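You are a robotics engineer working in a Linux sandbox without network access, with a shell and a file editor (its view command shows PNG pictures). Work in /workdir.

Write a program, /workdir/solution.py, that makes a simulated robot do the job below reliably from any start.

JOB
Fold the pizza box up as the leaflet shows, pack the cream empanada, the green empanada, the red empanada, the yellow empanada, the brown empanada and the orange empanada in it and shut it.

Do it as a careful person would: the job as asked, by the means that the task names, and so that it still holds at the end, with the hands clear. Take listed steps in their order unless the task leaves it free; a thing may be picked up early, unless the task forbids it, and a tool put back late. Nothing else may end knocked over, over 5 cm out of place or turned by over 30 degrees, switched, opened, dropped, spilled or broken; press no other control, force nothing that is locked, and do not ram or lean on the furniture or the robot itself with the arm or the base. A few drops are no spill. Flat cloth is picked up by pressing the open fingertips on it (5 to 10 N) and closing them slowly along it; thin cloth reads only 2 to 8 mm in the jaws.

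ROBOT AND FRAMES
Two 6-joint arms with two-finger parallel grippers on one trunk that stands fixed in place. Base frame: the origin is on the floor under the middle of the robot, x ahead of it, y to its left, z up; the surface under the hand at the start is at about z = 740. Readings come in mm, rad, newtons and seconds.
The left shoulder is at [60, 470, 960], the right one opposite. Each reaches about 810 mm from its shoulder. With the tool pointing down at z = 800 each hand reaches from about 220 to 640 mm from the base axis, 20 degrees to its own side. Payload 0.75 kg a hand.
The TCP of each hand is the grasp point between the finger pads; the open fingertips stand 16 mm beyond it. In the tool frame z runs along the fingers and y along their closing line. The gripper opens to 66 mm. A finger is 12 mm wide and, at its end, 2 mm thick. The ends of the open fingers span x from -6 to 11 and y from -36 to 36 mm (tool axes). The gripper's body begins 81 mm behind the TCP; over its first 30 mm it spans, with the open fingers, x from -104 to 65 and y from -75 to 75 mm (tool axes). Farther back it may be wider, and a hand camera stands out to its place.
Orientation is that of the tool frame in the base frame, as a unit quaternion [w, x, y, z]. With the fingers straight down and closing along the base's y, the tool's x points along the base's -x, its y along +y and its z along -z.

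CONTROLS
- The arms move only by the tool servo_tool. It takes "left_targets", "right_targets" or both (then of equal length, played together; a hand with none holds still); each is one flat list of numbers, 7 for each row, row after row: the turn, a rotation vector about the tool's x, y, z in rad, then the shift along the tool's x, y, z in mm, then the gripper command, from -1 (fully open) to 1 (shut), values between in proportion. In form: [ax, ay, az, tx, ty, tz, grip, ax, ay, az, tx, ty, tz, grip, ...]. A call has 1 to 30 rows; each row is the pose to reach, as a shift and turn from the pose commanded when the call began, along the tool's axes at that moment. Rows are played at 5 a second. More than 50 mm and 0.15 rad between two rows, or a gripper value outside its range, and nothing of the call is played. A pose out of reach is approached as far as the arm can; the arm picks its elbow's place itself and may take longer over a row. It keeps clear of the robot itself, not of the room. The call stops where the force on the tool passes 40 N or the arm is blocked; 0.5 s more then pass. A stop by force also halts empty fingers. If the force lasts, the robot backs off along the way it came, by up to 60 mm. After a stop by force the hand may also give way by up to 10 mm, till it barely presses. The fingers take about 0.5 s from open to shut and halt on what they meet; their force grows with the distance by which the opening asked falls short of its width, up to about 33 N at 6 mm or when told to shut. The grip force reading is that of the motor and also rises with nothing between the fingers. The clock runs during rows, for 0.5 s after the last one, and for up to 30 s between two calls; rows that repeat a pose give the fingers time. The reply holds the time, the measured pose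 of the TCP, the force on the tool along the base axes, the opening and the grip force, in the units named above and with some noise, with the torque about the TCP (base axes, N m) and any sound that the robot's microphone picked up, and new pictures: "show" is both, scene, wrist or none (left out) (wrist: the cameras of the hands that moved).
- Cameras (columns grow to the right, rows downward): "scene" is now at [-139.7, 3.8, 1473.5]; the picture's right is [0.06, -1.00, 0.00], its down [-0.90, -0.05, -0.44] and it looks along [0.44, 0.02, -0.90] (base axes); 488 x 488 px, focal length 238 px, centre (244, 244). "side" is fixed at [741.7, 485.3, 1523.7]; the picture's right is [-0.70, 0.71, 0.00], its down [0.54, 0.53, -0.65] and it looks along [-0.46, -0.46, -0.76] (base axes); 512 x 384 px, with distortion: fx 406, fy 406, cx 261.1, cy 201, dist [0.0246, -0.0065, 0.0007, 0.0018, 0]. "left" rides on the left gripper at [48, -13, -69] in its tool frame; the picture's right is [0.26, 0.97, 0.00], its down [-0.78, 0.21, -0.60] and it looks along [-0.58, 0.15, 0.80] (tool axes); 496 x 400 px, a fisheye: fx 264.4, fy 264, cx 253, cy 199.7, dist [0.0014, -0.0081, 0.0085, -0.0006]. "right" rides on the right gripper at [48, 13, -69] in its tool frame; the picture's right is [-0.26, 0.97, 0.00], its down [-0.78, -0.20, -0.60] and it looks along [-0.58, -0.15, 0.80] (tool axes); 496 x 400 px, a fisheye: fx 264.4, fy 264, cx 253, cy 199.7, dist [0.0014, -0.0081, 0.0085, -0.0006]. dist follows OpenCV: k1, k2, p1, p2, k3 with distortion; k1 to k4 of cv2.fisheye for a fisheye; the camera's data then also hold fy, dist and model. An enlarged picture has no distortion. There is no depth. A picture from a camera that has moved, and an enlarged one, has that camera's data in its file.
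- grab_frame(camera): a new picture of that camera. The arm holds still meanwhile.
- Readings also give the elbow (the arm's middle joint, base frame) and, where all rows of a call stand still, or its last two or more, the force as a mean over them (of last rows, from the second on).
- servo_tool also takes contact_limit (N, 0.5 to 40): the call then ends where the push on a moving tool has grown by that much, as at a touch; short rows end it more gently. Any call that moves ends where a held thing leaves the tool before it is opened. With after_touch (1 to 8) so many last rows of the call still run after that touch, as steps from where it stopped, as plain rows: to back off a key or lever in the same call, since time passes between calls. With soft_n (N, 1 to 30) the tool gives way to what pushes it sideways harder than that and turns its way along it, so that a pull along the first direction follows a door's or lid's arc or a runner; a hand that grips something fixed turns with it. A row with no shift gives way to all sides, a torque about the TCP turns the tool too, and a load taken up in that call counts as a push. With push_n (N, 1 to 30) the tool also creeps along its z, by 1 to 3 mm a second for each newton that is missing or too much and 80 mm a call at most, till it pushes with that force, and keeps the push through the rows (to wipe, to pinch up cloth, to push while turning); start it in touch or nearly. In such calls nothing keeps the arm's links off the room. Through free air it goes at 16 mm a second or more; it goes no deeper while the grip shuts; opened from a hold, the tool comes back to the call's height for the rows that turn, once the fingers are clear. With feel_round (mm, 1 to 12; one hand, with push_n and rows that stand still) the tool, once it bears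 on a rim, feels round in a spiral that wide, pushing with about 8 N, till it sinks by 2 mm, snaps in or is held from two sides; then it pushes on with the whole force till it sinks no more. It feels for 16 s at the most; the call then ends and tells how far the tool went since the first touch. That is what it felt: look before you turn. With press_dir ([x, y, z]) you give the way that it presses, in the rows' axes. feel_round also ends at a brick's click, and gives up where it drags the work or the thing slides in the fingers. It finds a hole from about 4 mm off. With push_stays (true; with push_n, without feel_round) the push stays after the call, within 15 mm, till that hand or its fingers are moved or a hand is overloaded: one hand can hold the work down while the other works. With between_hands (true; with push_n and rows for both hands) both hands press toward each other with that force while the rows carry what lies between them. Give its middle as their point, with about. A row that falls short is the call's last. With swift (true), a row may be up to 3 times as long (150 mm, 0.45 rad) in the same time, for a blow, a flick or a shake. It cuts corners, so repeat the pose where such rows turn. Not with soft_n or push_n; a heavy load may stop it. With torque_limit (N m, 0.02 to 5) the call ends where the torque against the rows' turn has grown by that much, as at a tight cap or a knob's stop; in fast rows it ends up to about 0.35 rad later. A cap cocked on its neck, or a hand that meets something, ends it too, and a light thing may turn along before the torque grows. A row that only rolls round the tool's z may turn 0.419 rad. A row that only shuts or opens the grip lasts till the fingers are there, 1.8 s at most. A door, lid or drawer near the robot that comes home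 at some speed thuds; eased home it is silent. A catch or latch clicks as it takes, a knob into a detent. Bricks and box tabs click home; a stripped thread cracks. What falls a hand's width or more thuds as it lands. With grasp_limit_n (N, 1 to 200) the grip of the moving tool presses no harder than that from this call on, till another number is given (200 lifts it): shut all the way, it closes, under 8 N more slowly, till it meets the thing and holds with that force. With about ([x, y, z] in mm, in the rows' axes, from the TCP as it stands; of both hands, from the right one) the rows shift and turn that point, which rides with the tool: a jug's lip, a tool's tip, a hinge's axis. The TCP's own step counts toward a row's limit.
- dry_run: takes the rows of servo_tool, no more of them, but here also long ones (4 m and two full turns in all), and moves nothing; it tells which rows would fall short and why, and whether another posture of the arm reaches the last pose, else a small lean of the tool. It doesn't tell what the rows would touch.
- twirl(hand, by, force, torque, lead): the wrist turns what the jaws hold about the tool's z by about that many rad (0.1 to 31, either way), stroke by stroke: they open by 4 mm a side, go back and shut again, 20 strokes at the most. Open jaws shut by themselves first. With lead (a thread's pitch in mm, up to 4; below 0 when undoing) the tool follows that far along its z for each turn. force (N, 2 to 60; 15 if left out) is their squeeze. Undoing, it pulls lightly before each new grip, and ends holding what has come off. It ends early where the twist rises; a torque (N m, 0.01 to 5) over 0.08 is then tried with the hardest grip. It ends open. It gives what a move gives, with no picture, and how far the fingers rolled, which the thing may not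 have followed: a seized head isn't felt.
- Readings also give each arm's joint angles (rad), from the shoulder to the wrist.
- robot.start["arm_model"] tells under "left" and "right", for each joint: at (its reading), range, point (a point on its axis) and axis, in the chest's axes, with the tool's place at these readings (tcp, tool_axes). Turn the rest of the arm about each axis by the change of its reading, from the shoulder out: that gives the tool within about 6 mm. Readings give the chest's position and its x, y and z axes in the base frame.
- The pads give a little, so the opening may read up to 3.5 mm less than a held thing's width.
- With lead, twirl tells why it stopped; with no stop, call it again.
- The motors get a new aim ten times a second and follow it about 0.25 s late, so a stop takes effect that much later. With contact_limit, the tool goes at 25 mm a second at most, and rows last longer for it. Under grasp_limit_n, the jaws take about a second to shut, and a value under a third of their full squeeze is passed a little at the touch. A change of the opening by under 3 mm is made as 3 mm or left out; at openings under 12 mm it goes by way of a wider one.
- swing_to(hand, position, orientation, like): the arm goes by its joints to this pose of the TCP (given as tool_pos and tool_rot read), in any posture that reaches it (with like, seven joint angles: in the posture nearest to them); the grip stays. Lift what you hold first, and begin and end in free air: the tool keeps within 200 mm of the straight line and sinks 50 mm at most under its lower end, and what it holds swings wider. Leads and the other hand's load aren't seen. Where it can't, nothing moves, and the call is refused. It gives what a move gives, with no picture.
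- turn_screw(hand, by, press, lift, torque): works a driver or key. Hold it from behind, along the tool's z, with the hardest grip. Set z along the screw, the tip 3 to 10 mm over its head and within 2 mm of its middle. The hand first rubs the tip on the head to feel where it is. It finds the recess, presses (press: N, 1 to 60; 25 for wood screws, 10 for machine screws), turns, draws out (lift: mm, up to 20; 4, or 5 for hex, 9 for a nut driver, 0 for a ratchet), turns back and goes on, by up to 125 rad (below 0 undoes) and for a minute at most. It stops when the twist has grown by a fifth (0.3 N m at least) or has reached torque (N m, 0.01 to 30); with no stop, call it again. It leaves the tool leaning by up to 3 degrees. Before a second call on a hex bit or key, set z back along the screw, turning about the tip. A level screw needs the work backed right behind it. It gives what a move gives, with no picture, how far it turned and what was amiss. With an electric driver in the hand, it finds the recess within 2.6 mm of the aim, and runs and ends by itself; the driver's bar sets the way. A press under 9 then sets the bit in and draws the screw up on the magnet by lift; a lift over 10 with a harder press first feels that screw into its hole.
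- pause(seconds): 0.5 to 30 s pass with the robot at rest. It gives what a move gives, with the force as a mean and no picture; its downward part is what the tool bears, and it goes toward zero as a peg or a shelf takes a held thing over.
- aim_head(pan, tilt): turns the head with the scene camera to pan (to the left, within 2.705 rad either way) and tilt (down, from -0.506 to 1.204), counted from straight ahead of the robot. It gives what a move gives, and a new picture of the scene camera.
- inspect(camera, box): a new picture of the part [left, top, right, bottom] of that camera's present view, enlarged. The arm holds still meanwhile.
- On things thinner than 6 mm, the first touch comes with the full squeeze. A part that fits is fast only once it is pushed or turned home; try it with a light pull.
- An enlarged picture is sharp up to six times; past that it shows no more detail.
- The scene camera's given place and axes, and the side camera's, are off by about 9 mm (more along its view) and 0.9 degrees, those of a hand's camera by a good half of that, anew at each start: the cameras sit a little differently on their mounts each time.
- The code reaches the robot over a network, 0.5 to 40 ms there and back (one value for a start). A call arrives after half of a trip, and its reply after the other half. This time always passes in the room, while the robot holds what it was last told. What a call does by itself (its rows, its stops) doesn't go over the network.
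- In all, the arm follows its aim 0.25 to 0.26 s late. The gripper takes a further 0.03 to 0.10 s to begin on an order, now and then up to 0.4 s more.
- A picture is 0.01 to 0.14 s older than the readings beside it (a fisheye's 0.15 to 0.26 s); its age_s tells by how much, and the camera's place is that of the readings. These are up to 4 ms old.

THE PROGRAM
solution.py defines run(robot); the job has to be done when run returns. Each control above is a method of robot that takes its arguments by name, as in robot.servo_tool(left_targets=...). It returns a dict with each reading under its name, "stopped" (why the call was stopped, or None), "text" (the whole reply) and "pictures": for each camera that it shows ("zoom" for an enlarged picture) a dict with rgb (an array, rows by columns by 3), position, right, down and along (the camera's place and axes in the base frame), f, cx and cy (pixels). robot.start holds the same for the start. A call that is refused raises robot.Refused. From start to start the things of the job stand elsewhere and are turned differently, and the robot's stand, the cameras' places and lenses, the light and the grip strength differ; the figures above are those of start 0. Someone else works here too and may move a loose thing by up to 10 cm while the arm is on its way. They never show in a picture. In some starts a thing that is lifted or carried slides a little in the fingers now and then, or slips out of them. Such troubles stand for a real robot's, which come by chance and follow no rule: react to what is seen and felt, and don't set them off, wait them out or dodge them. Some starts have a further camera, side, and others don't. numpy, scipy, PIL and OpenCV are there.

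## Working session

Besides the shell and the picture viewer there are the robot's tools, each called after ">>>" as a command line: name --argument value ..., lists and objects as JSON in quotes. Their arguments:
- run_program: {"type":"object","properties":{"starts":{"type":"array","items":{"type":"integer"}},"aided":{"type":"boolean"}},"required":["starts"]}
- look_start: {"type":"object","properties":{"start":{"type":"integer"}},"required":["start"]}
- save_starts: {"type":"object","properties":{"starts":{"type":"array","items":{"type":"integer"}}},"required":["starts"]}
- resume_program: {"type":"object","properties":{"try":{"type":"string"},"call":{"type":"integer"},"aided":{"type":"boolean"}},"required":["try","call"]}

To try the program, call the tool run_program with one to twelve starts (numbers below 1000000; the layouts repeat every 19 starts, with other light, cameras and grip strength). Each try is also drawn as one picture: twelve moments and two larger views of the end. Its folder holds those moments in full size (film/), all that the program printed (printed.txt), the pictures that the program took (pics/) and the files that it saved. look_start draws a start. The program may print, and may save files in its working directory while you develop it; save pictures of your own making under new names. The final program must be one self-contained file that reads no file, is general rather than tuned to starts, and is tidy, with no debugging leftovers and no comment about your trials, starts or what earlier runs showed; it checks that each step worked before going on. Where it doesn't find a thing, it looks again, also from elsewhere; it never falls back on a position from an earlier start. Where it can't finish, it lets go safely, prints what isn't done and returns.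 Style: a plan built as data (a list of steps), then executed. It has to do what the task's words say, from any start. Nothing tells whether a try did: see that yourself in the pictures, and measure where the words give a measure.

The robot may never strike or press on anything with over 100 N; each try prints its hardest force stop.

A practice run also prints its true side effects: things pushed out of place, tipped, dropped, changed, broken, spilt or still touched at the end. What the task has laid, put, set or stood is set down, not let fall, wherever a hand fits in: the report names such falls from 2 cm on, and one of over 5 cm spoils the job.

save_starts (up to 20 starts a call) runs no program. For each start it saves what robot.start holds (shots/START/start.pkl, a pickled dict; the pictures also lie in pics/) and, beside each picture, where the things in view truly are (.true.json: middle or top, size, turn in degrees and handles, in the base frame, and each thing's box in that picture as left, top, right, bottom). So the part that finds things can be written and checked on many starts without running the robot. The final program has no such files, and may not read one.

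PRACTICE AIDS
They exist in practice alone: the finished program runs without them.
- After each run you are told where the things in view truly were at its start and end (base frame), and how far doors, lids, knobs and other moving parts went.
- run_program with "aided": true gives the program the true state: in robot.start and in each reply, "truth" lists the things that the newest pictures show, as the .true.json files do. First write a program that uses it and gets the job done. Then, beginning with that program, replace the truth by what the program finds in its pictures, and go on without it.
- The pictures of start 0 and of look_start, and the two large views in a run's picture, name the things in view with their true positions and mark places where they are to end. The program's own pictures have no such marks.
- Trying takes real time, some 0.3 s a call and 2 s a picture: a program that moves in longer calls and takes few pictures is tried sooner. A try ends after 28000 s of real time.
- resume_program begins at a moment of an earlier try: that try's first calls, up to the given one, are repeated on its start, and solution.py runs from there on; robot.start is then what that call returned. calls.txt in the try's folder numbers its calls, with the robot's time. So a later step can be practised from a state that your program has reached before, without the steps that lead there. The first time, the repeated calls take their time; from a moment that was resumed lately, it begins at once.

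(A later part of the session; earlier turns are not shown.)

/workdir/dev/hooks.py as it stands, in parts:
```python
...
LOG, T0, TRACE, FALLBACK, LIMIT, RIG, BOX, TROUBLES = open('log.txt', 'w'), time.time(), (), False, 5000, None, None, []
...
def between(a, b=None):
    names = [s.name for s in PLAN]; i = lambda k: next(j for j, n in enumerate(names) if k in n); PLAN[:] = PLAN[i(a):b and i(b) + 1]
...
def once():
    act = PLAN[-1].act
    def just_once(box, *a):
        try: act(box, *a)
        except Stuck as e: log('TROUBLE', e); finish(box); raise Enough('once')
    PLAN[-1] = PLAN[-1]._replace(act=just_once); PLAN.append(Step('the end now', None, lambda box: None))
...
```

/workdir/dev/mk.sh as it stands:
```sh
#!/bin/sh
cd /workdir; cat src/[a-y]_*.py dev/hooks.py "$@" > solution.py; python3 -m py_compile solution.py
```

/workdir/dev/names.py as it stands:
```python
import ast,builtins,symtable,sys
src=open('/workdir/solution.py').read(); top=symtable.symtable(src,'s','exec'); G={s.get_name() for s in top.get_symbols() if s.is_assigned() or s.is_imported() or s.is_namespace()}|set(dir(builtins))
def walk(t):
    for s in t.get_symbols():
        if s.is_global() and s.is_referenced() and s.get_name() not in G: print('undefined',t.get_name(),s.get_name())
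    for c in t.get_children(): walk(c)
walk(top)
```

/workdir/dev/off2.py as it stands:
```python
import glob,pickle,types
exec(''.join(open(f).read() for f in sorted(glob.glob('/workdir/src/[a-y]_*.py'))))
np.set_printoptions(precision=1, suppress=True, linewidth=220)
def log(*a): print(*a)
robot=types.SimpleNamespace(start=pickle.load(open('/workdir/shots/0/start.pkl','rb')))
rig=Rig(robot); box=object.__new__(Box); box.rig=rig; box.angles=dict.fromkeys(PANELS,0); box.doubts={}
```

```bash
cd /workdir && cat dev/l.sh dev/q.sh; ls runs | tail -14; grep -n "STEP\|TROUBLE" runs/155_start110/printed.txt | tail -14
```

```text
#!/bin/sh
# l.sh RUN from to [width]
awk -v a=$2 -v b=$3 '$1>=a && $1<=b' /workdir/runs/$1*/log.txt | sed 's/  */ /g; s/\. / /g; s/\.\]/]/g; s/\[ /[/g; s/(the readings are.*//; s/stopped in row/row/; s/the force on the tool passed its//' | cut -c1-${4:-190}
#!/bin/sh
sh /workdir/dev/l.sh $1 $2 $3 260 | grep -v -E "track 0\...? \[|look [a-z]* 0\...? \[" | sed -E "s/ sim [0-9]+ real [0-9]+//; s/ (fs|ns|ffe|nfe|fbe|nbe|top|front|inner)=[-0-9]+'?//g; s/ crowd 0.0//; s/STEP //; s/, approached as far as the arm can//; s/\(1 is at the shoulder\)//; s/; the commanded pose is now the measured one//; s/ t0\]/]/" | cut -c1-${4:-170}
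153_start112
154_start103
155_start100
155_start102
155_start106
155_start107
155_start110
155_start111
155_start113
155_start117
155_start122
155_start127
155_start128
155_start131
```

```bash
cd /workdir && cat src/a_arm.py
```

```text
import collections
import contextlib
import functools
import itertools
import re

import cv2
import numpy as np
from scipy.ndimage import distance_transform_edt, map_coordinates
from scipy.spatial.transform import Rotation

# ---------------------------------------------------------------- geometry (mm, degrees)

X, Y, Z = np.eye(3)
DOWN = np.diag([-1., 1., -1.])
TIP = np.array([5.4, 0, 16])
OPEN = 66
TABLE = 740
CARD = 3


class Stuck(Exception):
    """A step that could not be done."""


def vec(*v): return np.array(v, float)
def norm(v, axis=-1): return np.linalg.norm(v, axis=axis)
def unit(v): return np.asarray(v, float) / norm(v)
def sind(d): return np.sin(np.radians(d))
def cosd(d): return np.cos(np.radians(d))
def bearing(v): return np.degrees(np.arctan2(v[1], v[0]))
def wrap(d): return (d + 180) % 360 - 180
def expr(v): return Rotation.from_rotvec(np.asarray(v, float)).as_matrix()
def logr(R): return Rotation.from_matrix(R).as_rotvec()
def turn(axis, d): return expr(unit(axis) * np.radians(d))
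def rx(d): return turn(X, d)
def ry(d): return turn(Y, d)
def rz(d): return turn(Z, d)
def floats(v): return [float(x) for x in v]
def first(items): return items[0]
def last(items): return items[-1]


class Pose:
    """Place and turn of the TCP, the opening, the opening to ask for, and the wrench the hand is to exert."""

    def __init__(self, p, R, w, load=np.zeros(6), jaw=None):
        self.p, self.R, self.w, self.load = np.array(p, float), R, w, load
        self.jaw = w if jaw is None else jaw

    def tip(self, finger=0):
        return self.p + self.R @ (TIP + Y * finger * self.w / 2)

    def clears_platform(self):
        x, _, z = (self.p + BODY @ self.R.T).T
        return ((x > PLATFORM_X) | (z > PLATFORM_Z)).all()

    def moved(self, shift):
        return Pose(self.p + shift, self.R, self.w, self.load, self.jaw)

    def blend(self, other, t):
        def mix(a, b): return a + (b - a) * t
        return Pose(mix(self.p, other.p), self.R @ expr(logr(self.R.T @ other.R) * t), mix(self.w, other.w),
                    mix(self.load, other.load), mix(self.jaw, other.jaw))


class Site:
    """A level frame in which a hand's poses are given; tilt makes up for the error in that hand's reading."""

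    def __init__(self, origin=np.zeros(3), axes=np.eye(3), tilt=np.eye(3)):
        self.origin, self.axes, self.tilt = origin, axes, tilt

    def sub(self, at, way=0):
        return Site(self.world(at), self.axes @ rz(way), self.tilt)

    def world(self, at):
        return self.origin + self.axes @ np.asarray(at, float)

    def local(self, point):
        return (point - self.origin) @ self.axes

    def pose(self, at, R, w, finger=0, force=(0, 0, 0), moment=(0, 0, 0), jaw=None):
        """The pose that has one fingertip (or, for finger 0, the middle between the tips) at a place."""
        R = self.tilt @ self.axes @ R
        lever, force = R @ (TIP + Y * finger * w / 2), self.axes @ force
        load = np.r_[force, np.cross(lever / 1000, force) + self.axes @ moment]
        return Pose(self.world(at) - lever, R, w, load, jaw)


ROOM = Site()

# ---------------------------------------------------------------- arms

JOINTS = [0, 1, 3, 4, 5, 6]
SPRING = vec(68, 330, 190, 70, 80, 25)              # N m per rad
STICK = vec(3.7, 11.3, 9.5, 5, 3, 8) / 1000         # rad that a joint lags by its friction
SAG = vec(0, 36, 20, 50, 45, 0) / 1000              # rad per metre of lever under the hand's weight

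# how far the six joints' readings, the scene camera's place and aim and the hand camera's aim may be off, and a single look
CAUSES = np.r_[np.radians((.9, .4, .4, 2.5, 2.2, 3)), 8, 8, 4, np.radians((.4, .4, .9, .35, .35, .35))]
SCATTER = np.r_[2.5, 2.5, 1.5, np.radians((.4, .4, .3))]
CLEAR_TIPS = .42

BODY = np.array([(x, y, z) for z in (-81, -111) for x, y in ((-104, 0), (65, 0), (0, 75), (0, -75))])
PLATFORM_X, PLATFORM_Z = 185, 865
PARK = {'left': vec(330, 400, 1030), 'right': vec(300, -620, 1050)}


class Arm:
    """One arm. Its orders lead the wanted poses by what the soft joints will give."""

    def __init__(self, rig, name):
        self.rig, self.name = rig, name
        model, chest = rig.arm_model[name], np.array(rig.last['chest position'])
        self.axes = [unit(model['axis'][j]) for j in JOINTS]
        self.points = [chest + model['point'][j] for j in JOINTS]
        self.rest, self.limits = np.array(model['at'])[JOINTS], np.array(model['range'])[JOINTS]
        self.tcp, self.frame = chest + model['tcp'], Rotation.from_matrix(np.array(model['tool_axes']).T).as_matrix()
        self.length, self.hand = norm(np.diff(np.array(self.points)[[1, 2, 4]], axis=0)).sum(), norm(self.tcp - self.points[4])
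        self.lag, self.lead, self.stick = np.zeros(6), np.zeros(6), 1
        self.mount, self.mount_merit = np.zeros(3), .2
        self.error, self.causes, self.doubt = np.zeros(6), 0 * CAUSES, np.diag(CAUSES ** 2)
        self.goal = self.now()
        self.sync()

    def read(self, key): return self.rig.last[f'{self.name}_{key}']
    def joints(self): return np.array(self.read('joint angles'))[JOINTS]
    def force(self): return np.array(self.read('wrist_force'))
    def grip(self): return self.read('finger_force')

    def now(self):
        w, x, y, z = self.read('tool_rot')
        return Pose(self.read('tool_pos'), Rotation.from_quat([x, y, z, w]).as_matrix(), self.read('width'))

    def view(self):
        self.rig.call('pause', seconds=.6)
        picture = self.rig.call('grab_frame', camera=self.name)['pictures'][self.name]
        if self.mount_merit < CLEAR_TIPS and self.now().w > OPEN - 3:
            self.mount, self.mount_merit = max((self.mount, self.mount_merit), mount_error(View(picture), self.now()), key=last)
        return View(picture, self.now().R @ self.mount)

    def find_mount(self):
        """Turns the parked hand till its camera sees the fingertips against something light."""
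        for roll, lean in ((50, 0), (0, -25), (0, 0), (50, -25), (-50, 0)):
            if self.mount_merit < CLEAR_TIPS:
                self.travel(Pose(PARK[self.name], rz(roll) @ ry(lean) @ DOWN, OPEN))
                self.view()
                log('mount', self.name, roll, self.mount, '%.2f' % self.mount_merit)  # DEV

    def effects(self):
        """What each cause of error does to the reading of the tool's place and turn in the present posture."""
        _, R, J = self.forward(self.joints())
        return np.c_[np.r_[J[:3] * 1000, J[3:]], np.eye(6), np.r_[0 * R, R]]

    def likely_error(self):
        """The shift and turn by which this hand's reading is likely off, and the doubt in them."""
        H = self.effects()
        return H @ self.causes, np.sqrt(np.diag(H @ self.doubt @ H.T))

    def note_error(self, error):
        H, self.error = self.effects(), error
        gain = self.doubt @ H.T @ np.linalg.inv(H @ self.doubt @ H.T + np.diag(SCATTER ** 2))
        self.causes, self.doubt = self.causes + gain @ (error - H @ self.causes), self.doubt - gain @ H @ self.doubt

    def sync(self):
        now = self.now()
        self.order = Pose(now.p + self.lead[:3] * 1000, expr(self.lead[3:]) @ now.R, now.w, jaw=self.goal.jaw)

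    def resync(self):
        """After a stop the orders count from another pose; the motors' effort tells how far that leads the hand."""
        J = self.forward(self.joints())[2]
        self.lead = J @ (SAG * J[2] - J.T @ np.r_[self.force(), self.read('moment')] / SPRING)
        self.sync()

    def forward(self, q):
        R, t, joints = np.eye(3), np.zeros(3), []
        for axis, point, angle in zip(self.axes, self.points, q - self.rest):
            a, p = R @ axis, R @ point + t
            Q = expr(a * angle)
            R, t = Q @ R, Q @ (t - p) + p
            joints.append((a, p))
        tcp, (axes, points) = R @ self.tcp + t, np.moveaxis(joints, 1, 0)
        return tcp, R @ self.frame, np.c_[np.cross(axes, tcp - points) / 1000, axes].T

    def solve(self, pose, q):
        for _ in range(25):
            p, R, J = self.forward(q)
            error = np.r_[(pose.p - p) / 1000, logr(pose.R @ R.T)]
            if np.abs(error).max() < 5e-5:
                break
            step = J.T @ np.linalg.solve(J @ J.T + 1e-6 * np.eye(6), error)
            q = q + step * min(1, .4 / np.abs(step).max())
        return q, J, np.abs(error).max() < 1e-3

    def ease(self, poses):
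        """How far (rad) the joints stay from their ends along these poses, and the posture for the first."""
        if max(norm(pose.p - self.hand * pose.R[:, 2] - self.points[1]) for pose in poses) > self.length - 6:
            return -9, None
        q = vec(-np.radians(bearing(poses[0].p - self.points[0])), .3, 1.4, 0, 1.4, 0)
        q[5] = np.radians(bearing(self.forward(q)[1].T @ poses[0].R[:, 0]))
        path = []
        for pose in poses:
            q, _, reached = self.solve(pose, q)
            if not reached:
                return -9, None
            path.append(q)
        choices = []
        for wrist in (np.array(path), path * vec(1, 1, 1, 1, -1, 1) + vec(0, 0, 0, np.pi, 0, np.pi)):
            wrist -= 2 * np.pi * np.round((wrist.max(0) + wrist.min(0)) / 4 / np.pi)
            choices.append((min((wrist - self.limits[:, 0]).min(), (self.limits[:, 1] - wrist).min(), np.abs(wrist[:, 4]).min()), wrist[0]))
        return max(choices, key=lambda choice: choice[0] - abs(choice[1][3]) / 50)

    def above(self, pose):
        """The pose raised over all that stands on the table, and drawn toward the shoulder if it is out of reach there."""
        inward = unit((self.points[0] - pose.p) * (1, 1, 0))
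        raised = [Pose(pose.p + Z * max(self.rig.overhead - pose.p[2], 0) + inward * by, pose.R, OPEN) for by in (0, 25, 50, 90, -40)]
        return next((at for at in raised if self.ease([at])[0] > .12), raised[0])

    def travel(self, pose, posture=None):
        """Goes to a pose in free air, over all that stands on the table and with the wrist wound as in this posture."""
        posture, here = self.ease([pose])[1] if posture is None else posture, self.goal
        if posture is None:
            raise Stuck(f'the {self.name} hand does not reach that far')
        if np.abs(posture - self.joints())[[3, 5]].max() > 1.2 or norm(pose.p - here.p) > 130:
            start, end = self.above(here), self.above(pose)
            if start.p[2] > here.p[2] + 10:
                self.go(start, step=45, free=True)
            for t in (.25, .5, .75, 1):
                posture = self.solve(pose.blend(end, t), posture)[0]
            x, y, z, w = Rotation.from_matrix(end.R).as_quat()
            self.rig.call('swing_to', hand=self.name, position=floats(end.p), orientation=floats((w, x, y, z)),
                          like=floats(np.insert(posture, 2, 0)))
            self.order = self.goal = Pose(end.p, end.R, self.goal.w, jaw=self.goal.jaw)
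            self.lag, self.stick = np.zeros(6), 1
        self.go(pose, step=40, free=True, grasp_limit_n=200)
        self.error = self.likely_error()[0]

    def park(self):
        if norm(self.goal.p - PARK[self.name]) > 30:
            self.travel(Pose(PARK[self.name], DOWN, OPEN))

    def withdraw(self):
        """Lets go and backs out along the fingers from wherever the hand is."""
        now, self.stick = self.now(), 1
        if now.p[2] < self.rig.overhead - 10:
            w = min(now.w + 14, OPEN)
            self.go(Pose(now.p, now.R, w), Pose(now.p - 80 * now.R[:, 2], now.R, w), step=12, rows=3, free=True)

    def follow(self, poses):
        """The Jacobian, the joints' lag and their longest step at each of these poses."""
        (q, J, _), lag = self.solve(self.goal, self.joints()), self.lag
        states = [(J, lag, 0)]
        for pose in poses:
            after, J, _ = self.solve(pose, q)
            lag, stride, q = np.clip(lag + (after - q) / .002, -1, 1), np.abs(after - q).max(), after
            states.append((J, lag, stride))
        return states

    def rub(self, *poses):
        """The force that the joints' friction adds to the reading: now, or after these poses."""
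        J, lag, _ = self.follow(poses)[-1]
        return -np.linalg.solve(J.T, SPRING * STICK * self.stick * lag)[:3]

    def go(self, *way, step=30., turn_step=5., rows=1, jaw_step=25., free=False, slips=3, **options):
        """Moves through the poses and returns why it stopped, if it did.

        free says that the hand ends in free air, slips how often it goes on after the card has left the fingers."""
        poses = []
        for a, b in zip((self.goal, *way), way):
            n = int(np.ceil(max(rows, norm(b.p - a.p) / step, np.degrees(norm(logr(a.R.T @ b.R))) / turn_step,
                                abs(b.jaw - a.jaw) / jaw_step, norm(b.load - a.load) / 10)))
            poses += [a.blend(b, (i + 1) / n) for i in range(n)]
        orders, before = [], self.order
        for pose, (J, self.lag, stride) in zip(poses, self.follow(poses)[1:]):
            self.lead = J @ (STICK * self.stick * self.lag + SAG * J[2] + J.T @ pose.load / SPRING)
            order = Pose(pose.p + self.lead[:3] * 1000, expr(self.lead[3:]) @ pose.R, pose.w, jaw=pose.jaw)
            n = 1 + int(max(norm(order.p - before.p) / 48, norm(logr(before.R.T @ order.R)) / .145,
                            min(stride / .12, 4) * pose.load.any()))
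            orders += [(before.blend(order, (i + 1) / n), pose) for i in range(n)]
            before = order
        while orders:
            part, base = orders[:30], self.order
            flat = [v for o, _ in part for v in (*logr(base.R.T @ o.R), *(o.p - base.p) @ base.R, np.clip(1 - o.jaw / 33, -1, 1))]
            reply = self.rig.call('servo_tool', **{self.name + '_targets': floats(flat)}, **options)
            row = re.search(r'stopped in row (\d+)', reply['text'])
            played = int(row[1]) if row else len(part)
            (self.order, self.goal), orders = part[played - 1], orders[played:]
            if 'commanded pose is now the measured' in reply['text'] or 'out of reach' in reply['text']:
                now = self.now()
                self.goal = Pose(now.p, now.R, now.w, jaw=self.goal.jaw)
                for arm in self.rig.arms:
                    arm.resync()
            if slips and 'held thing' in reply['text']:
                for arm in self.rig.arms:
                    if arm.goal.load.any():
                        arm.go(arm.goal, slips=0)
                return self.go(*(pose for _, pose in orders or part[-1:]), jaw_step=jaw_step, free=free, slips=slips - 1, **options)
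            if reply['stopped'] or 'out of reach' in reply['text']:
                return reply['stopped'] or 'out of reach'
        if free:
            self.sync()
        return None

    def settle(self, site, finger, pose=None):
        """Shifts the site so that the place where this fingertip has come to rest is the place that the pose meant."""
        pose = pose or self.goal
        shift = self.now().tip(finger) - pose.tip(finger)
        site.origin, self.goal = site.origin + shift, pose.moved(shift)

    def touch(self, pose, depth=30):
        """Lowers the hand from this pose till it no longer follows; returns the pose at the height where it rests."""
        light = Pose(pose.p, pose.R, pose.w, jaw=pose.jaw)
        self.go(light)
        for down in range(5, depth + 6, 5):
            before = self.now().p[2]
            if self.go(light.moved(-Z * down), rows=2) or (before - self.now().p[2] < 2 and self.force()[2] > 5):
                return pose.moved(Z * (self.now().p[2] - pose.p[2]))
        raise Stuck('the fingers met nothing')

    def bear(self, pose, most=33, rounds=5):
        """Goes to a loaded pose and corrects the load till the reading shows its downward force."""
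        wanted, scale = -pose.load[2], .85
        for _ in range(rounds):
            if self.go(Pose(pose.p, pose.R, pose.w, pose.load * scale, pose.jaw), rows=2, slips=0):
                return False
            missing = min(wanted - self.force()[2], most - norm(self.force()))
            if missing < 2.5:
                return True
            scale += min(.7 * missing, 10) / wanted
        return False


class Rig:
    def __init__(self, robot):
        self.robot, self.last, self.arm_model = robot, robot.start, robot.start['arm_model']
        self.arms = self.left, self.right = Arm(self, 'left'), Arm(self, 'right')
        self.clicks, self.overhead = 0, TABLE + 150

    def call(self, tool, **arguments):
        reply = getattr(self.robot, tool)(**arguments)
        if 'right_tool_pos' in reply:
            self.last = reply
        self.clicks += sum(line.count('click') for line in reply['text'].splitlines() if line.startswith('heard'))
        return reply
```

```bash
cd /workdir && sh dev/l.sh 155_start110 470 690 230
```

```text
473 track 0.67 [374 -257] 7 err [-5.2 1.8] -0.6
475 look right 0.60 [4.5 0.2 -0.9] [1.2 1.8 -2.1]
475 measure inner 41/43
475 inner c -1.5:1.15 w65 g10 F6,23 |4 w-1 g13 F15,26 |10 w-1 g12 F12,27 |19 w-4 g12 F15,26 |30 w-19 g0 F8,22 => 41 [379 -259 8 t0] fs=82 ns=81 inner=43 ffe=70 nfe=75 fbe=68' nbe=74
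478 look right 0.60 [1.3 -1.9 1.3] [1.3 1.1 -2.7]
490 track 0.67 [375 -239] 8 err [-5 1.8] -0.7
492 look right 0.59 [7.5 1.4 -0.6] [1 2.3 -2.4]
492 measure inner 80/80
492 inner flatten to 135 d23 w15/16 g0 F 8,15 8,15 6,18 5,20 8,20 => 80 [380 -241 9 t0] fs=82 ns=81 inner=80 ffe=70 nfe=76 fbe=68' nbe=74
492 STEP raise the front wall sim 755 real 1293 [380 -241 9 t0] fs=82 ns=81 inner=80 ffe=70 nfe=76 fbe=68 nbe=74
492 arranged [375 -239.2 8.3] strain 0.0 crowd 0.0
494 track 0.67 [375 -239] 8 err [-5.1 1.8] -0.7
496 look right 0.63 [5.3 1 0.8] [1.7 1.2 -2.5]
507 track 0.66 [376 -240] 8 err [-5.9 2.3] 0.2
509 look left 0.60 [1.7 -4.6 -2.8] [0.3 -0.7 0.4]
522 track 0.66 [378 -244] 8 err [-4.7 1.8] -0.3
524 look right 0.66 [4.4 2 0.2] [1.5 1.4 -2.5]
524 measure front 26/31 inner 89/80 ffe 67/70 nfe 74/76
524 STEP roll the front wall over sim 798 real 1368 [383 -246 8 t0] fs=76 ns=80 front=31 inner=80 ffe=70 nfe=76 fbe=68 nbe=74
524 arranged [378.3 -244.2 7.7] strain 1.6 crowd 0.0
526 track 0.63 [378 -244] 8 err [-4.6 2.2] -0.5
528 look right 0.62 [2.2 0 2.6] [2 0.9 -2.1]
541 track 0.61 [380 -243] 8 err [-5 2] -0.5
543 look left 0.52 [0.8 -5.6 -1.2] [0.3 -0.9 0.5]
547 track 0.68 [380 -244] 7 err [-5 1] -1.0
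547 measure front 84/86 inner 76/79
550 track 0.69 [380 -243] 7 err [-5.4 1.5] -0.9
550 measure front 85/86 inner 80/88
552 track 0.72 [380 -243] 7 err [-5.4 1.8] -0.8
552 measure front 87/87 inner 88/95
554 track 0.74 [380 -243] 7 err [-5.4 1.7] -0.9
554 measure front 88/88 inner 103/108
558 track 0.73 [379 -243] 7 err [-4.5 1.6] -0.7
560 look right 0.66 [1.1 -0.7 -0.3] [1.7 -0.1 -2.3]
560 measure front 88/90 inner 120/122
563 ! row 3 (right hand): the held thing left the tool; the commanded pose is now the measured one
595 track 0.67 [381 -233] 7 err [-4.8 1.7] -0.6
597 look right 0.65 [5.2 0.7 0.1] [1.7 1 -2.6]
597 measure front 45/52 BAD
597 TROUBLE the front wall has not locked
597 STEP roll the front wall over 1 sim 906 real 1577 [386 -235 8 t0] fs=87 ns=87 front=52 top=40 inner=78 ffe=85 nfe=85 fbe=68 nbe=74
602 track 0.73 [381 -234] 7 err [-4.5 1.4] -0.5
602 measure fs 87/87 ns 86/87 front 50/52 top 39/40 inner 76/78
602 arranged [381.5 -233.6 7.5] strain 1.0 crowd 0.0
605 track 0.70 [381 -233] 7 err [-4.7 1.8] -0.7
607 look right 0.61 [10 3 -1.6] [1.3 1.7 -3.3]
607 measure fs 87/87 ns 86/87 front 51/52 top 32/40 inner 88/78
618 track 0.64 [382 -235] 7 err [-4.9 1.2] -0.8
620 look left 0.49 [-1.2 -8 -1.9] [0.2 -1.3 0.4]
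624 track 0.73 [382 -234] 7 err [-5.4 2.4] -0.8
624 measure front 89/91 inner 114/76
629 track 0.71 [388 -263] 9 err [-5 1.6] -0.1
631 look right 0.65 [3.2 -0.7 -0.7] [1.7 0.2 -2.7]
631 measure front 56/56 inner 109/75
631 TROUBLE the front wall has fallen back
632 STEP roll the front wall over 2 sim 959 real 1676 [393 -267 9 t0] fs=85 ns=86 front=51 top=39 inner=75 ffe=83 nfe=84 fbe=68 nbe=74
638 track 0.77 [388 -266] 9 err [-4.5 0.9] 0.1
638 measure front 84/51 BAD top 72/39 inner 74/75
641 track 0.67 [388 -266] 9 err [-4.7 0.9] 0.0
643 look right 0.67 [5 0.6 -2.4] [1.6 0.6 -2.7]
643 measure front 47/51 top 39/39 inner 81/75
650 track 0.71 [362 -227] 10 err [-4.5 1.3] -0.7
650 arranged [362.5 -226.7 10.3] strain 0.0 crowd 0.0
652 track 0.65 [362 -227] 10 err [-4.7 1.4] -0.7
654 look right 0.58 [5.5 2.2 -0.6] [1.5 1.1 -2.9]
666 track 0.64 [360 -230] 10 err [-4.7 1.9] -0.6
668 look left 0.46 [-0.7 -8.2 1.5] [0.3 -0.9 0.3]
672 track 0.69 [360 -230] 10 err [-4.9 2.4] -0.9
672 measure front 92/91 inner 102/73
674 track 0.71 [360 -230] 10 err [-4.9 2.3] -0.8
674 measure front 89/90 inner 103/73
679 track 0.68 [366 -255] 12 err [-5 1.8] -0.1
681 look right 0.65 [2.3 -1.5 -1.1] [1.7 -0 -2.8]
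681 measure front 57/56 inner 106/73
681 TROUBLE the front wall has fallen back
682 STEP roll the front wall over 3 sim 1031 real 1815 [371 -258 12 t0] fs=84 ns=85 front=52 top=38 inner=73 ffe=83 nfe=83 fbe=68 nbe=73
688 track 0.75 [367 -257] 12 err [-4.1 1.1] 0.0
688 measure front 48/52 top 38/38 inner 75/73
688 arranged [366.9 -256.9 12 ] strain 1.5 crowd 0.0
```

```bash
cd /workdir && sh dev/l.sh 155_start128 690 910 230; cat dev/hooks.py
```

```text
697 track 0.63 [345 -338] 9 err [-7.7 1.1] 0.7
699 look right 0.62 [5.8 -0.4 -0.2] [1.6 3.4 -2.7]
699 measure front 1/0 inner 77/80 ffe 67/69 nfe 70/71
699 TROUBLE the front wall does not stay up
699 STEP raise the front wall 1 sim 1028 real 1758 [353 -339 8 t0] fs=81 ns=83 inner=80 ffe=69 nfe=71 fbe=70 nbe=76
704 track 0.73 [345 -338] 9 err [-7.8 1.3] 0.7
704 arranged [345.2 -337.7 8.7] strain 6.0 crowd 0.0
707 track 0.65 [345 -338] 9 err [-7.9 1.5] 0.7
709 look right 0.59 [5.3 0.6 1.4] [2.3 3.2 -2.7]
720 track 0.67 [347 -336] 9 err [-8.6 1.7] 0.7
722 look left 0.54 [10.1 2.3 -9.2] [0.4 -0.1 -1.5]
735 track 0.64 [352 -343] 8 err [-8.1 0.5] 0.7
737 look right 0.63 [4.5 -1.4 0.3] [1.8 3.2 -2.7]
737 measure front 26/31 inner 89/81 ffe 67/69 nfe 69/71
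737 STEP roll the front wall over sim 1082 real 1855 [360 -344 7 t0] fs=76 ns=78 front=31 inner=81 ffe=69 nfe=71 fbe=70 nbe=76
739 track 0.67 [352 -343] 8 err [-8.1 0.9] 0.7
741 look right 0.64 [2.1 -1 2.4] [2.6 2.6 -2.4]
749 track 0.70 [351 -295] 8 err [-8.6 1.4] 0.1
749 arranged [351.4 -294.6 8.1] strain 4.8 crowd 0.0
752 track 0.62 [351 -294] 8 err [-8.8 1.6] 0.1
754 look right 0.62 [3.1 -0.6 3.4] [2.1 3.5 -2.3]
765 track 0.61 [354 -293] 8 err [-9.2 1.9] 1.1
767 look left 0.53 [11.2 3.7 -7.1] [1.1 0.2 -1.2]
771 track 0.63 [354 -293] 8 err [-9.3 2.1] 1.2
771 measure front 85/86 inner 71/79
774 track 0.65 [354 -293] 8 err [-9.2 1.9] 1.1
774 measure front 88/88 inner 79/88
776 track 0.66 [354 -293] 8 err [-9.4 1.9] 1.1
776 measure front 91/90 inner 86/93
778 track 0.66 [354 -293] 8 err [-9.4 1.9] 1.2
778 measure front 91/91 inner 91/98
780 track 0.69 [354 -293] 8 err [-9.3 2 ] 1.1
780 measure front 91/90 inner 111/111
784 track 0.68 [354 -294] 8 err [-9.1 0.9] 0.8
786 look right 0.67 [4.6 -1.8 0.9] [2.2 2.9 -3 ]
786 measure front 88/90 inner 123/122
789 ! row 3 (right hand): the held thing left the tool; the commanded pose is now the measured one
792 ! row 4 (left hand): the held thing left the tool; the commanded pose is now the measured one
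793 ! row 1 (right hand): the held thing left the tool; the commanded pose is now the measured one
805 ! row 2 (left hand):  limit at 40 N 
823 track 0.63 [352 -287] 8 err [-8.5 0.5] 0.1
825 look right 0.64 [7.3 0.5 2.1] [2.1 3.8 -2.8]
825 measure front 44/52 BAD
825 TROUBLE the front wall has not locked
825 STEP roll the front wall over 1 sim 1207 real 2116 [360 -287 8 t0] fs=87 ns=88 front=52 top=39 inner=79 ffe=85 nfe=86 fbe=70 nbe=76
830 track 0.72 [352 -286] 8 err [-8.2 0.8] 0.1
830 measure fs 88/87 ns 89/88 front 50/52 top 26/39 inner 91/79
830 arranged [351.8 -286.2 8.1] strain 3.4 crowd 0.0
833 track 0.63 [351 -286] 8 err [-8.6 0.7] 0.0
835 look right 0.57 [9.1 1.2 0.2] [1.4 4 -3.3]
835 measure fs 88/? ns 88/88 front 50/52 top 28/39 inner 95/79
844 track 0.61 [353 -286] 8 err [-8.3 0.1] -0.0
846 look left 0.52 [10.2 6.6 -7.5] [1.8 0.1 -0.9]
850 track 0.67 [352 -284] 8 err [-8.8 2.1] 0.1
850 measure front 89/90 inner 102/78
855 track 0.65 [359 -308] 9 err [-7.9 1.4] 0.1
857 look right 0.65 [3.8 -2 2.3] [2.5 2.7 -2.8]
857 measure front 57/56 inner 112/78
857 TROUBLE the front wall has fallen back
858 STEP roll the front wall over 2 sim 1258 real 2208 [367 -310 9 t0] fs=86 ns=88 front=52 top=38 inner=78 ffe=84 nfe=85 fbe=70 nbe=76
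864 track 0.76 [359 -309] 9 err [-7.8 0.9] 0.3
864 measure front 48/52 top 36/38 inner 81/78
867 track 0.68 [359 -309] 9 err [-8.3 0.9] 0.3
869 look right 0.64 [5.3 -3.1 -0.7] [2 3 -2.8]
869 measure front 48/52 top 34/38 inner 82/78
876 track 0.71 [358 -276] 10 err [-8.5 0.8] -0.1
876 arranged [358.5 -276.2 9.9] strain 2.7 crowd 0.0
879 track 0.61 [358 -276] 10 err [-9 1] -0.1
881 look right 0.58 [4.1 -1.2 1.2] [1.9 3.3 -2.6]
891 track 0.63 [359 -276] 10 err [-8.8 0.6] -0.1
893 look left 0.50 [9.9 5.6 -8 ] [1.9 -0.1 -0.8]
897 track 0.63 [359 -275] 10 err [-9.1 3.1] 0.1
897 measure front 91/90 inner 104/76
902 track 0.65 [364 -297] 11 err [-7.5 1.1] 0.6
904 look right 0.63 [5.2 -1.7 2.4] [2.3 3.3 -2.9]
904 measure front 57/56 inner 111/76
904 TROUBLE the front wall has fallen back
905 STEP roll the front wall over 3 sim 1326 real 2328 [372 -298 10 t0] fs=85 ns=87 front=52 top=37 inner=76 ffe=84 nfe=85 fbe=70 nbe=76

# ---- development hooks
import pickle, os, time, sys, traceback
np.set_printoptions(precision=1, suppress=True, linewidth=220)
TRUE = {'far side': 'left side', 'near side': 'right side', 'far wing': 'left lid wing', 'near wing': 'right lid wing', 'flap': 'lid flap', 'front': 'front wall', 'top': 'wall top', 'inner': 'inner wall', 'back': 'back wall', 'lid': 'lid',
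        'far front ear': 'left front ear', 'near front ear': 'right front ear', 'far back ear': 'left back ear', 'near back ear': 'right back ear'}
LOG, T0, TRACE, FALLBACK, LIMIT, RIG, BOX, TROUBLES = open('log.txt', 'w'), time.time(), (), False, 5000, None, None, []
_print = print
def log(*a):
    if a[0] == 'TROUBLE': TROUBLES.append('%s:%s' % (STEP, str(a[1])[:40]))
    _print(RIG and RIG.n, *a, file=LOG, flush=True)
def print(*a): log(*a); _print(str(a[0])[:90])
class Enough(BaseException): pass
def short(k): return ''.join(w[0] for w in k.split()) if ' ' in k else k
_init, _call = Rig.__init__, Rig.call
def _note(s, r):
    s.n += 1
    if s.n:
        for l in r['text'].split('\n'):
            if not l.startswith(('time:', 'left_', 'right_', 'chest', 'head pan', 'right joints allow', 'left joints allow', 'stops so far', 'a new picture')) and 'right_tool_pos' in r and l.strip(): log('   !', l[:150])
    for t in r.get('truth') or []: s.truth[t['name']] = dict(t, n=s.n)
    if r.get('truth'): s.things = r['truth']
    for k, p in (r.get('pictures') or {}).items(): p['file'] = '%03d_%s' % (s.n, k); s.n and _print(p['file'], file=open('pics.txt', 'a'))
    return r
def _rig_init(s, robot):
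    global RIG
    if 'arm_model' not in robot.start: robot.start['arm_model'] = pickle.load(open('/workdir/shots/0/start.pkl', 'rb'))['arm_model']
    RIG = s; s.n = -1; s.truth = {}; s.things = []; _note(s, robot.start); _init(s, robot)
Rig.__init__ = _rig_init
def _timed_call(s, tool, **k):
    if time.time() - T0 > LIMIT: raise Enough('time')
    try: return _note(s, _call(s, tool, **k))
    except s.robot.Refused as e: s.n += 1; log('   ! refused', tool, str(e)[:200]); raise
Rig.call = _timed_call
def truesite():
    b = RIG.truth['pizza box']; return Site(vec(*b['centre'][:2], 743), rz(b['yaw'] - 180))
def trueangle(name, age=3):
    t = RIG.truth.get('pizza box ' + TRUE[name])
    if t and t['n'] >= RIG.n - age: return t['now']
    t = RIG.truth.get('pizza box lid')
    if name == 'back' and t and t['n'] >= RIG.n - age:
        c = truesite().local(vec(*t['centre'])) - FRONT
        return min(np.arange(-4, 100, 1.), key=lambda b: norm(on_panel({'back': b, 'lid': t['now']}, 'lid', -256.5, -1.5) - c[1:]))
def brief(keys=TRUE, age=3):
    b = RIG.truth.get('pizza box')
    if b is None: return ''
    out = '[%d %d %d t%d%s]' % (*b['centre'][:2], b['yaw'] % 360 - 180, b['tilt'], '' if b['n'] >= RIG.n - age else "'")
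    for k in keys:
        a, t = trueangle(k, age), RIG.truth.get('pizza box ' + TRUE[k])
        if a is not None and abs(a) > 2: out += ' %s=%.0f' % (short(k), a)
        elif a is None and t and abs(t['now']) > 2: out += " %s=%.0f'" % (short(k), t['now'])
    return out
def nearest(p):
    es = [t for t in RIG.things if t['name'] == 'empanada']
    if not es: return ''
    t = min(es, key=lambda t: norm(vec(*t['centre']) - p)); return 'true-%s yaw %.0f tilt %.0f' % (vec(*t['centre']) - p, t['yaw'] % 360, t['tilt'])
def _rec(k): return (k.view.camera['file'], k.view.p, k.view.R, k.c, k.B, k.angles)
_fit, _measure, _track, _look, _go, _arrange = Box.fit, Box.measure, Box.track, Box.look, Arm.go, arrange
RECS = open('recs.pkl', 'wb')
def fit(s, view, c, B, pivot, spread, count, **g):
    k = s.lastfit = _fit(s, view, c, B, pivot, spread, count, **g)
    pickle.dump(('fit', RIG.n, _rec(k), (c, B, pivot, spread, count), dict(s.angles), dict(s.doubts), RIG.truth.get('pizza box'), {n: trueangle(n) for n in TRUE if n != 'back'}), RECS); return k
def measure(s, *ks, **o):
    d = dict(s.doubts); _measure(s, *ks, **o); T = {n: trueangle(n, 0 if 'shut' in STEP else 3) for n in d}
    if d:
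        pickle.dump(('measure', RIG.n, [_rec(k) for k in ks], d, T, dict(s.angles)), RECS); RECS.flush()
        log('   measure', *['%s %.0f/%s' % (short(n), s.angles[n], '?' if T[n] is None else '%.0f%s' % (T[n], ' BAD' * int(abs(T[n] - s.angles[n]) > 7 and n not in ('top', 'inner')))) for n in d])
    for n in d:
        if FALLBACK and T[n] is not None and abs(T[n] - s.angles[n]) > 7 and n not in ('top', 'inner'): s.angles[n] = T[n]
def track(s, *a, **k):
    r = _track(s, *a, **k); e = ''
    if RIG.truth.get('pizza box', {}).get('n') == RIG.n: e = '%s %.1f' % ((s.site.origin - truesite().origin)[:2], bearing((truesite().axes.T @ s.site.axes)[:, 0]))
    log('   track %.2f' % s.lastfit.match(), 'WEAK' * (not r), np.round(s.site.origin[:2]), '%.0f' % bearing(s.site.axes[:, 0]), 'err', e); return r
def look(s, arm, *a, **k):
    r = _look(s, arm, *a, **k); log('   look', arm.name, '%.2f' % s.lastfit.match(), 'WEAK' * (not r), arm.error[:3], np.degrees(arm.error[3:])); return r
def go(s, *a, **k):
    r = _go(s, *a, **k); f = sys._getframe(1); name = f.f_code.co_name
    if any(t in STEP for t in TRACE) and ARRANGED and name not in ('travel', 'touch'):
        RIG.call('inspect', camera='scene', box=TRACEBOX); site = BOX.site_for(s).sub(FRONT)
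        keys = [k for k in TRUE if k in STEP or k == STEP.split()[2] + ' side'] if 'ear in' in STEP else ('front', 'top', 'inner', 'far front ear', 'near front ear', 'far side', 'near side') if 'front wall' in STEP or 'inner' in STEP else ('top', 'back', 'lid', 'flap', 'far wing', 'near wing')
        log('      >', name, s.name[0], np.round(site.local(s.now().tip(getattr(f.f_locals.get('self'), 'inner', 1 if s.name == 'left' or 'front wall' not in STEP else -1)))), 'w%.0f g%.0f F%s' % (s.now().w, s.grip(), np.round(s.force())) + ' q%.1f' % s.joints()[4] * int(s.joints()[4] < .3), brief(keys, 0), 'STOP' * bool(r))
    return r
def arrange(box, needs):
    global ARRANGED
    ARRANGED = False; _arrange(box, needs); ARRANGED = True; _box(box)
    here = vec(*box.site.origin[:2], bearing(box.site.axes[:, 0]))[None]; _dump(box); log('arranged', here[0], 'strain %.1f crowd %.1f' % (strain(box, here, needs[0])[0], crowding(box, here)[0]))
def _box(box):
    global TRACEBOX
    u = View(box.head.picture, box.head.shift, box.head.Q).pixels(box.site.world((0, 70, 30) if 'front wall' in STEP else (0, -60, 60))); h = 42 if 'front wall' in STEP else 70; TRACEBOX = [int(v) for v in (*u - h, *u + h)]
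Box.fit, Box.measure, Box.track, Box.look, Arm.go = fit, measure, track, look, go
def _plain(v):
    if isinstance(v, (Pose, Site, Table)): return ('#', type(v).__name__, {k: _plain(x) for k, x in vars(v).items()})
    if isinstance(v, (list, tuple)): return type(v)(_plain(x) for x in v)
    if isinstance(v, dict): return {k: _plain(x) for k, x in v.items()}
    return v
def _back(v):
    if isinstance(v, tuple) and len(v) == 3 and isinstance(v[0], str) and v[0] == '#':
        o = object.__new__(globals()[v[1]]); vars(o).update(_back(v[2])); return o
    if isinstance(v, (list, tuple)): return type(v)(_back(x) for x in v)
    if isinstance(v, dict): return {k: _back(x) for k, x in v.items()}
    return v
STEP, ARRANGED, RESUME, TRACEBOX = '', True, None, None
def begin(box, step, attempt):
    global STEP, BOX, ARRANGED
    STEP, BOX, ARRANGED = step.name, box, True; _box(box); _dump(box)
    log('STEP', step.name, attempt or '', 'sim %.0f real %.0f' % (RIG.last['time'], time.time() - T0), brief(age=9999))
def _dump(box):
    pickle.dump([_plain({k: v for k, v in vars(o).items() if k not in ('rig', 'head', 'lastfit', 'robot', 'arms', 'left', 'right', 'last')}) for o in (RIG, RIG.left, RIG.right, box, box.head)], open(f'state_{RIG.n}.pkl', 'wb'))
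_box_init = Box.__init__
def _box_start(s, rig):
    if not RESUME: return _box_init(s, rig)
    s.rig, s.head = rig, object.__new__(Head); s.head.rig = rig; s.sheet_places = []
    for o, p in zip((rig, rig.left, rig.right, s, s.head), pickle.load(open('/workdir/runs/%s/state_%d.pkl' % RESUME, 'rb'))): vars(o).update(_back(p))
Box.__init__ = _box_start
def finish(box):
    box.head.zoom(box.site.world((0, -30, 30)), 200); log('END sim %.0f real %.0f' % (RIG.last['time'], time.time() - T0), brief())
def only(*keys): PLAN[:] = [s for k in keys for s in PLAN if k in s.name]
def between(a, b=None):
    names = [s.name for s in PLAN]; i = lambda k: next(j for j, n in enumerate(names) if k in n); PLAN[:] = PLAN[i(a):b and i(b) + 1]
def setup(robot): pass
def once():
    act = PLAN[-1].act
    def just_once(box, *a):
        try: act(box, *a)
        except Stuck as e: log('TROUBLE', e); finish(box); raise Enough('once')
    PLAN[-1] = PLAN[-1]._replace(act=just_once); PLAN.append(Step('the end now', None, lambda box: None))
_run = run
def run(robot):
    setup(robot)
    try: _run(robot)
    except Enough as e: log('ENOUGH', e); _print('enough at', STEP)
    except Exception: log(traceback.format_exc()); _print('CRASH', traceback.format_exc()[-70:].strip())
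    _print(len(TROUBLES), 'troubles')
```

```bash
cd /workdir && ls runs/155_start110 | head -20; sed -n 558,596p runs/155_start110/calls.txt | cut -c1-220; cat dev/rec.py | head -40; cat dev/m.py
```

```text
calls.txt
film
film.png
log.txt
pics
pics.txt
printed.txt
recs.pkl
solution.py
state_159.pkl
state_19.pkl
state_2.pkl
state_214.pkl
state_242.pkl
state_32.pkl
state_320.pkl
state_342.pkl
state_364.pkl
state_384.pkl
state_397.pkl
558 843.6 s inspect
559 845.6 s pause
560 845.7 s grab_frame
561 850.5 s servo_tool
562 852.1 s servo_tool
563 854.5 s servo_tool
564 855.4 s servo_tool
565 856.3 s servo_tool
566 860.4 s servo_tool
567 862.5 s pause
568 864.6 s servo_tool
569 865.9 s servo_tool
570 867.0 s servo_tool
571 868.0 s servo_tool
572 869.1 s servo_tool
573 870.0 s servo_tool
574 873.0 s servo_tool
575 873.9 s servo_tool
576 874.8 s servo_tool
577 875.8 s servo_tool
578 879.2 s servo_tool
579 880.1 s servo_tool
580 881.1 s servo_tool
581 884.0 s servo_tool
582 884.9 s servo_tool
583 885.9 s servo_tool
584 886.8 s servo_tool
585 889.7 s servo_tool
586 890.7 s servo_tool
587 891.6 s servo_tool
588 894.5 s servo_tool
589 895.9 s servo_tool
590 897.5 s servo_tool
591 899.0 s servo_tool
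592 901.8 s servo_tool
593 903.3 s swing_to
594 904.0 s servo_tool
595 904.1 s inspect
596 906.2 s pause
"""offline access to recorded fits and measures"""
exec(open('/workdir/dev/off2.py').read())
import json,os,sys
from PIL import Image,ImageDraw
def records(run):
    f=open(run+'/recs.pkl','rb')
    while True:
        try: yield pickle.load(f)
        except Exception: return
@functools.lru_cache(None)
def files(run):
    allp=sorted(glob.glob(f'{run}/pics/*.png'),key=lambda f:int(os.path.basename(f).split('_')[0]))
    return dict(zip(open(run+'/pics.txt').read().split()[::-1],allp[::-1]))
def camera(run,name):
    f=files(run)[name]; cam=json.load(open(f[:-4]+'.json')); cam['rgb']=np.array(Image.open(f).convert('RGB')); cam['file']=name; return cam
def view_of(run,rec):
    v=View(camera(run,rec[0])); v.p,v.R=rec[1],rec[2]; return v
def sketch_of(run,rec,without=()): return Sketch(view_of(run,rec),*rec[3:6],without)
def overlay(k,text='',S=480):
    im=Image.fromarray(k.view.rgb); z=S/im.width; im=im.resize((S,int(im.height*z))); d=ImageDraw.Draw(im)
    at=k.view.pixels(k.points); r=k.read(at,1.2)
    for (u,v),q in zip(at*z,r): d.ellipse((u-1.3,v-1.3,u+1.3,v+1.3),fill=(0,255,0) if q>.4 else (255,0,0))
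    d.text((3,3),text,fill=(255,0,255)); return im
def montage(ims,cols=3):
    w,h=max(i.width for i in ims),max(i.height for i in ims); M=Image.new('RGB',(cols*w,h*((len(ims)+cols-1)//cols)))
    for i,im in enumerate(ims): M.paste(im,(i%cols*w,i//cols*h))
    M.save('/workdir/tmp/m.png')
def R_(name): return sorted(glob.glob('/workdir/runs/%s*'%name))[-1]
def _back(v):
    if isinstance(v, tuple) and len(v) == 3 and isinstance(v[0], str) and v[0] == '#':
        o = object.__new__(globals()[v[1]]); vars(o).update(_back(v[2])); return o
    if isinstance(v, (list, tuple)): return type(v)(_back(x) for x in v)
    if isinstance(v, dict): return {k: _back(x) for k, x in v.items()}
    return v
def load(name,n):
    f=min(glob.glob(R_(name)+'/state_*.pkl'),key=lambda f:abs(int(f.split('_')[-1][:-4])-n)); box.head=object.__new__(Head)
    for o,p in zip((rig,rig.left,rig.right,box,box.head),pickle.load(open(f,'rb'))): vars(o).update(_back(p))
    return int(f.split('_')[-1][:-4])
#!/usr/bin/env python3
"""m.py RUN [cols] name name ... -> tmp/m.png montage"""
import sys,glob,os,numpy as np
from PIL import Image,ImageDraw
a=sys.argv[1:]
run=sorted(glob.glob(f'/workdir/runs/{a[0]}*'))[-1] if a[0]!='last' else sorted(glob.glob('/workdir/runs/*'))[-1]
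cols=int(a[1]); S=int(a[2]); fs=[]
allp=sorted(glob.glob(f'{run}/pics/*.png'),key=lambda f:int(os.path.basename(f).split('_')[0]))
mine=dict(reversed(list(zip(allp[::-1],open(run+'/pics.txt').read().split()[::-1])))) if os.path.exists(run+'/pics.txt') else {}
for n in a[3:]:
    if mine and n.replace('-','').isdigit(): lo,hi=int(n.split('-')[0]),int(n.split('-')[-1]); fs+=[f for f in mine if lo<=int(mine[f].split('_')[0])<=hi]; continue
    if ':' in n:
        k,lo,hi=n.split(':'); fs+=[f for f in allp if k in os.path.basename(f)][int(lo) if lo else None:int(hi) if hi else None]; continue
    fs+=sorted(glob.glob(f'{run}/pics/{n}*.png')) or sorted(glob.glob(f'{run}/{n}'))
rows=(len(fs)+cols-1)//cols
M=Image.new('RGB',(cols*S,rows*S))
for i,f in enumerate(fs):
    im=Image.open(f).convert('RGB'); k=S/max(im.size); im=im.resize((int(im.width*k),int(im.height*k)),Image.LANCZOS)
    ImageDraw.Draw(im).text((3,3),mine.get(f,os.path.basename(f)[:-4]),fill=(255,0,255))
    M.paste(im,((i%cols)*S,(i//cols)*S))
M.save('/workdir/tmp/m.png'); print(run,len(fs))
```

```bash
cd /workdir && python3 dev/m.py 155_start110 3 480 558 560 595 597 624 631
```

```text
/workdir/runs/155_start110 6
```

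View /workdir/tmp/m.png

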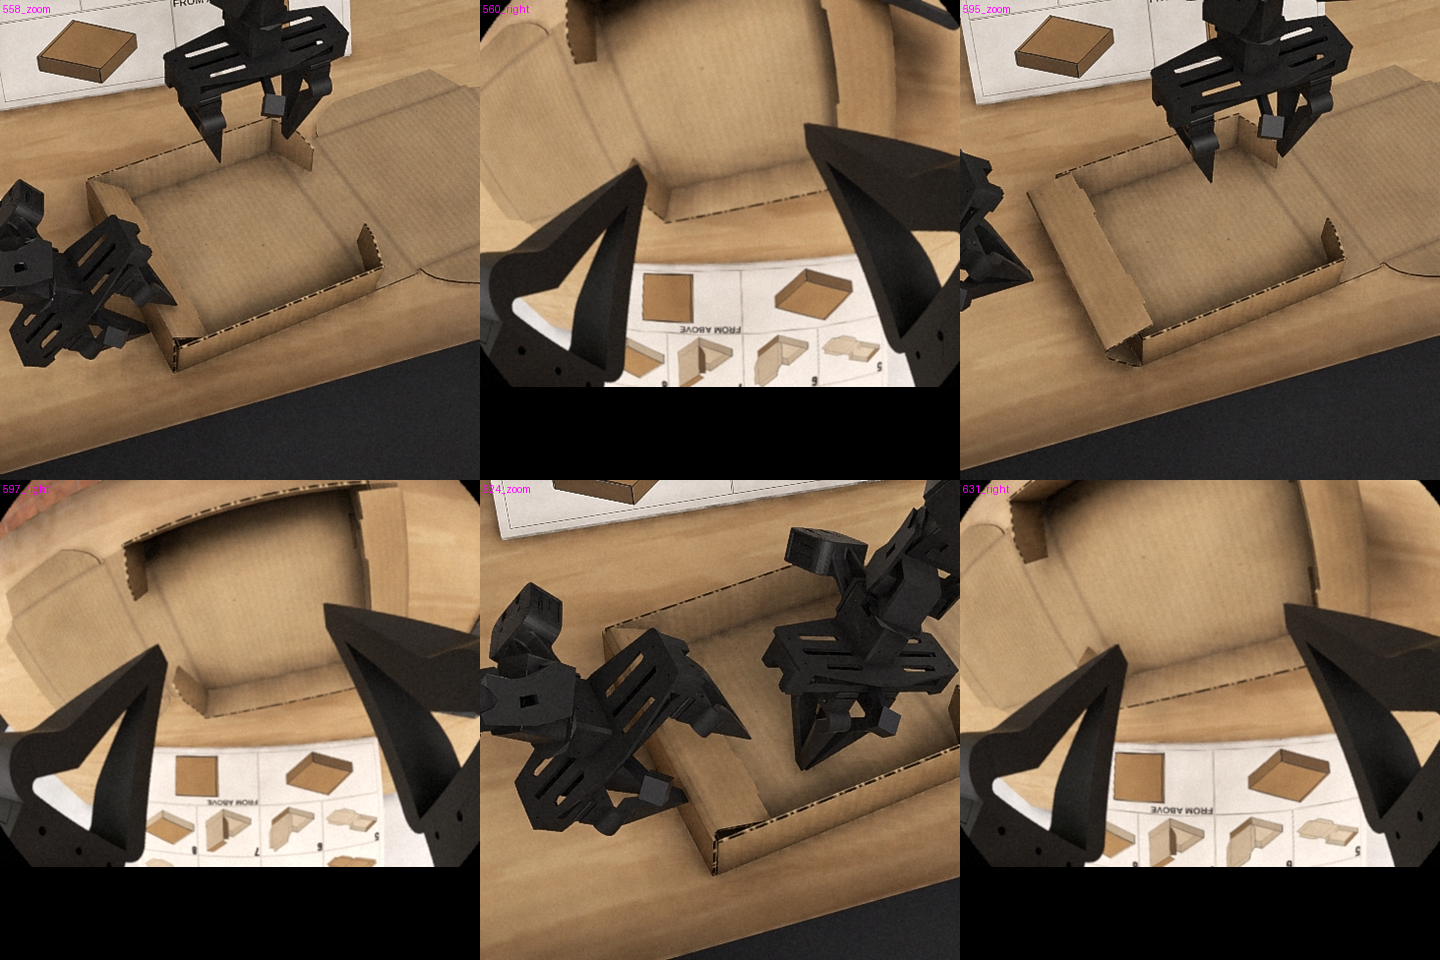

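```bash
cd /workdir && cat dev/x0.py; cat > dev/x1.py <<'E'
RESUME=('155_start110',524); TRACE=('roll',)
def setup(robot): between('roll the front','roll the front'); once()
E
sh dev/mk.sh dev/x1.py; python3 dev/names.py
```

```text
LIMIT=7000; TRACE=('shut',)
undefined pick_up SLOT
```

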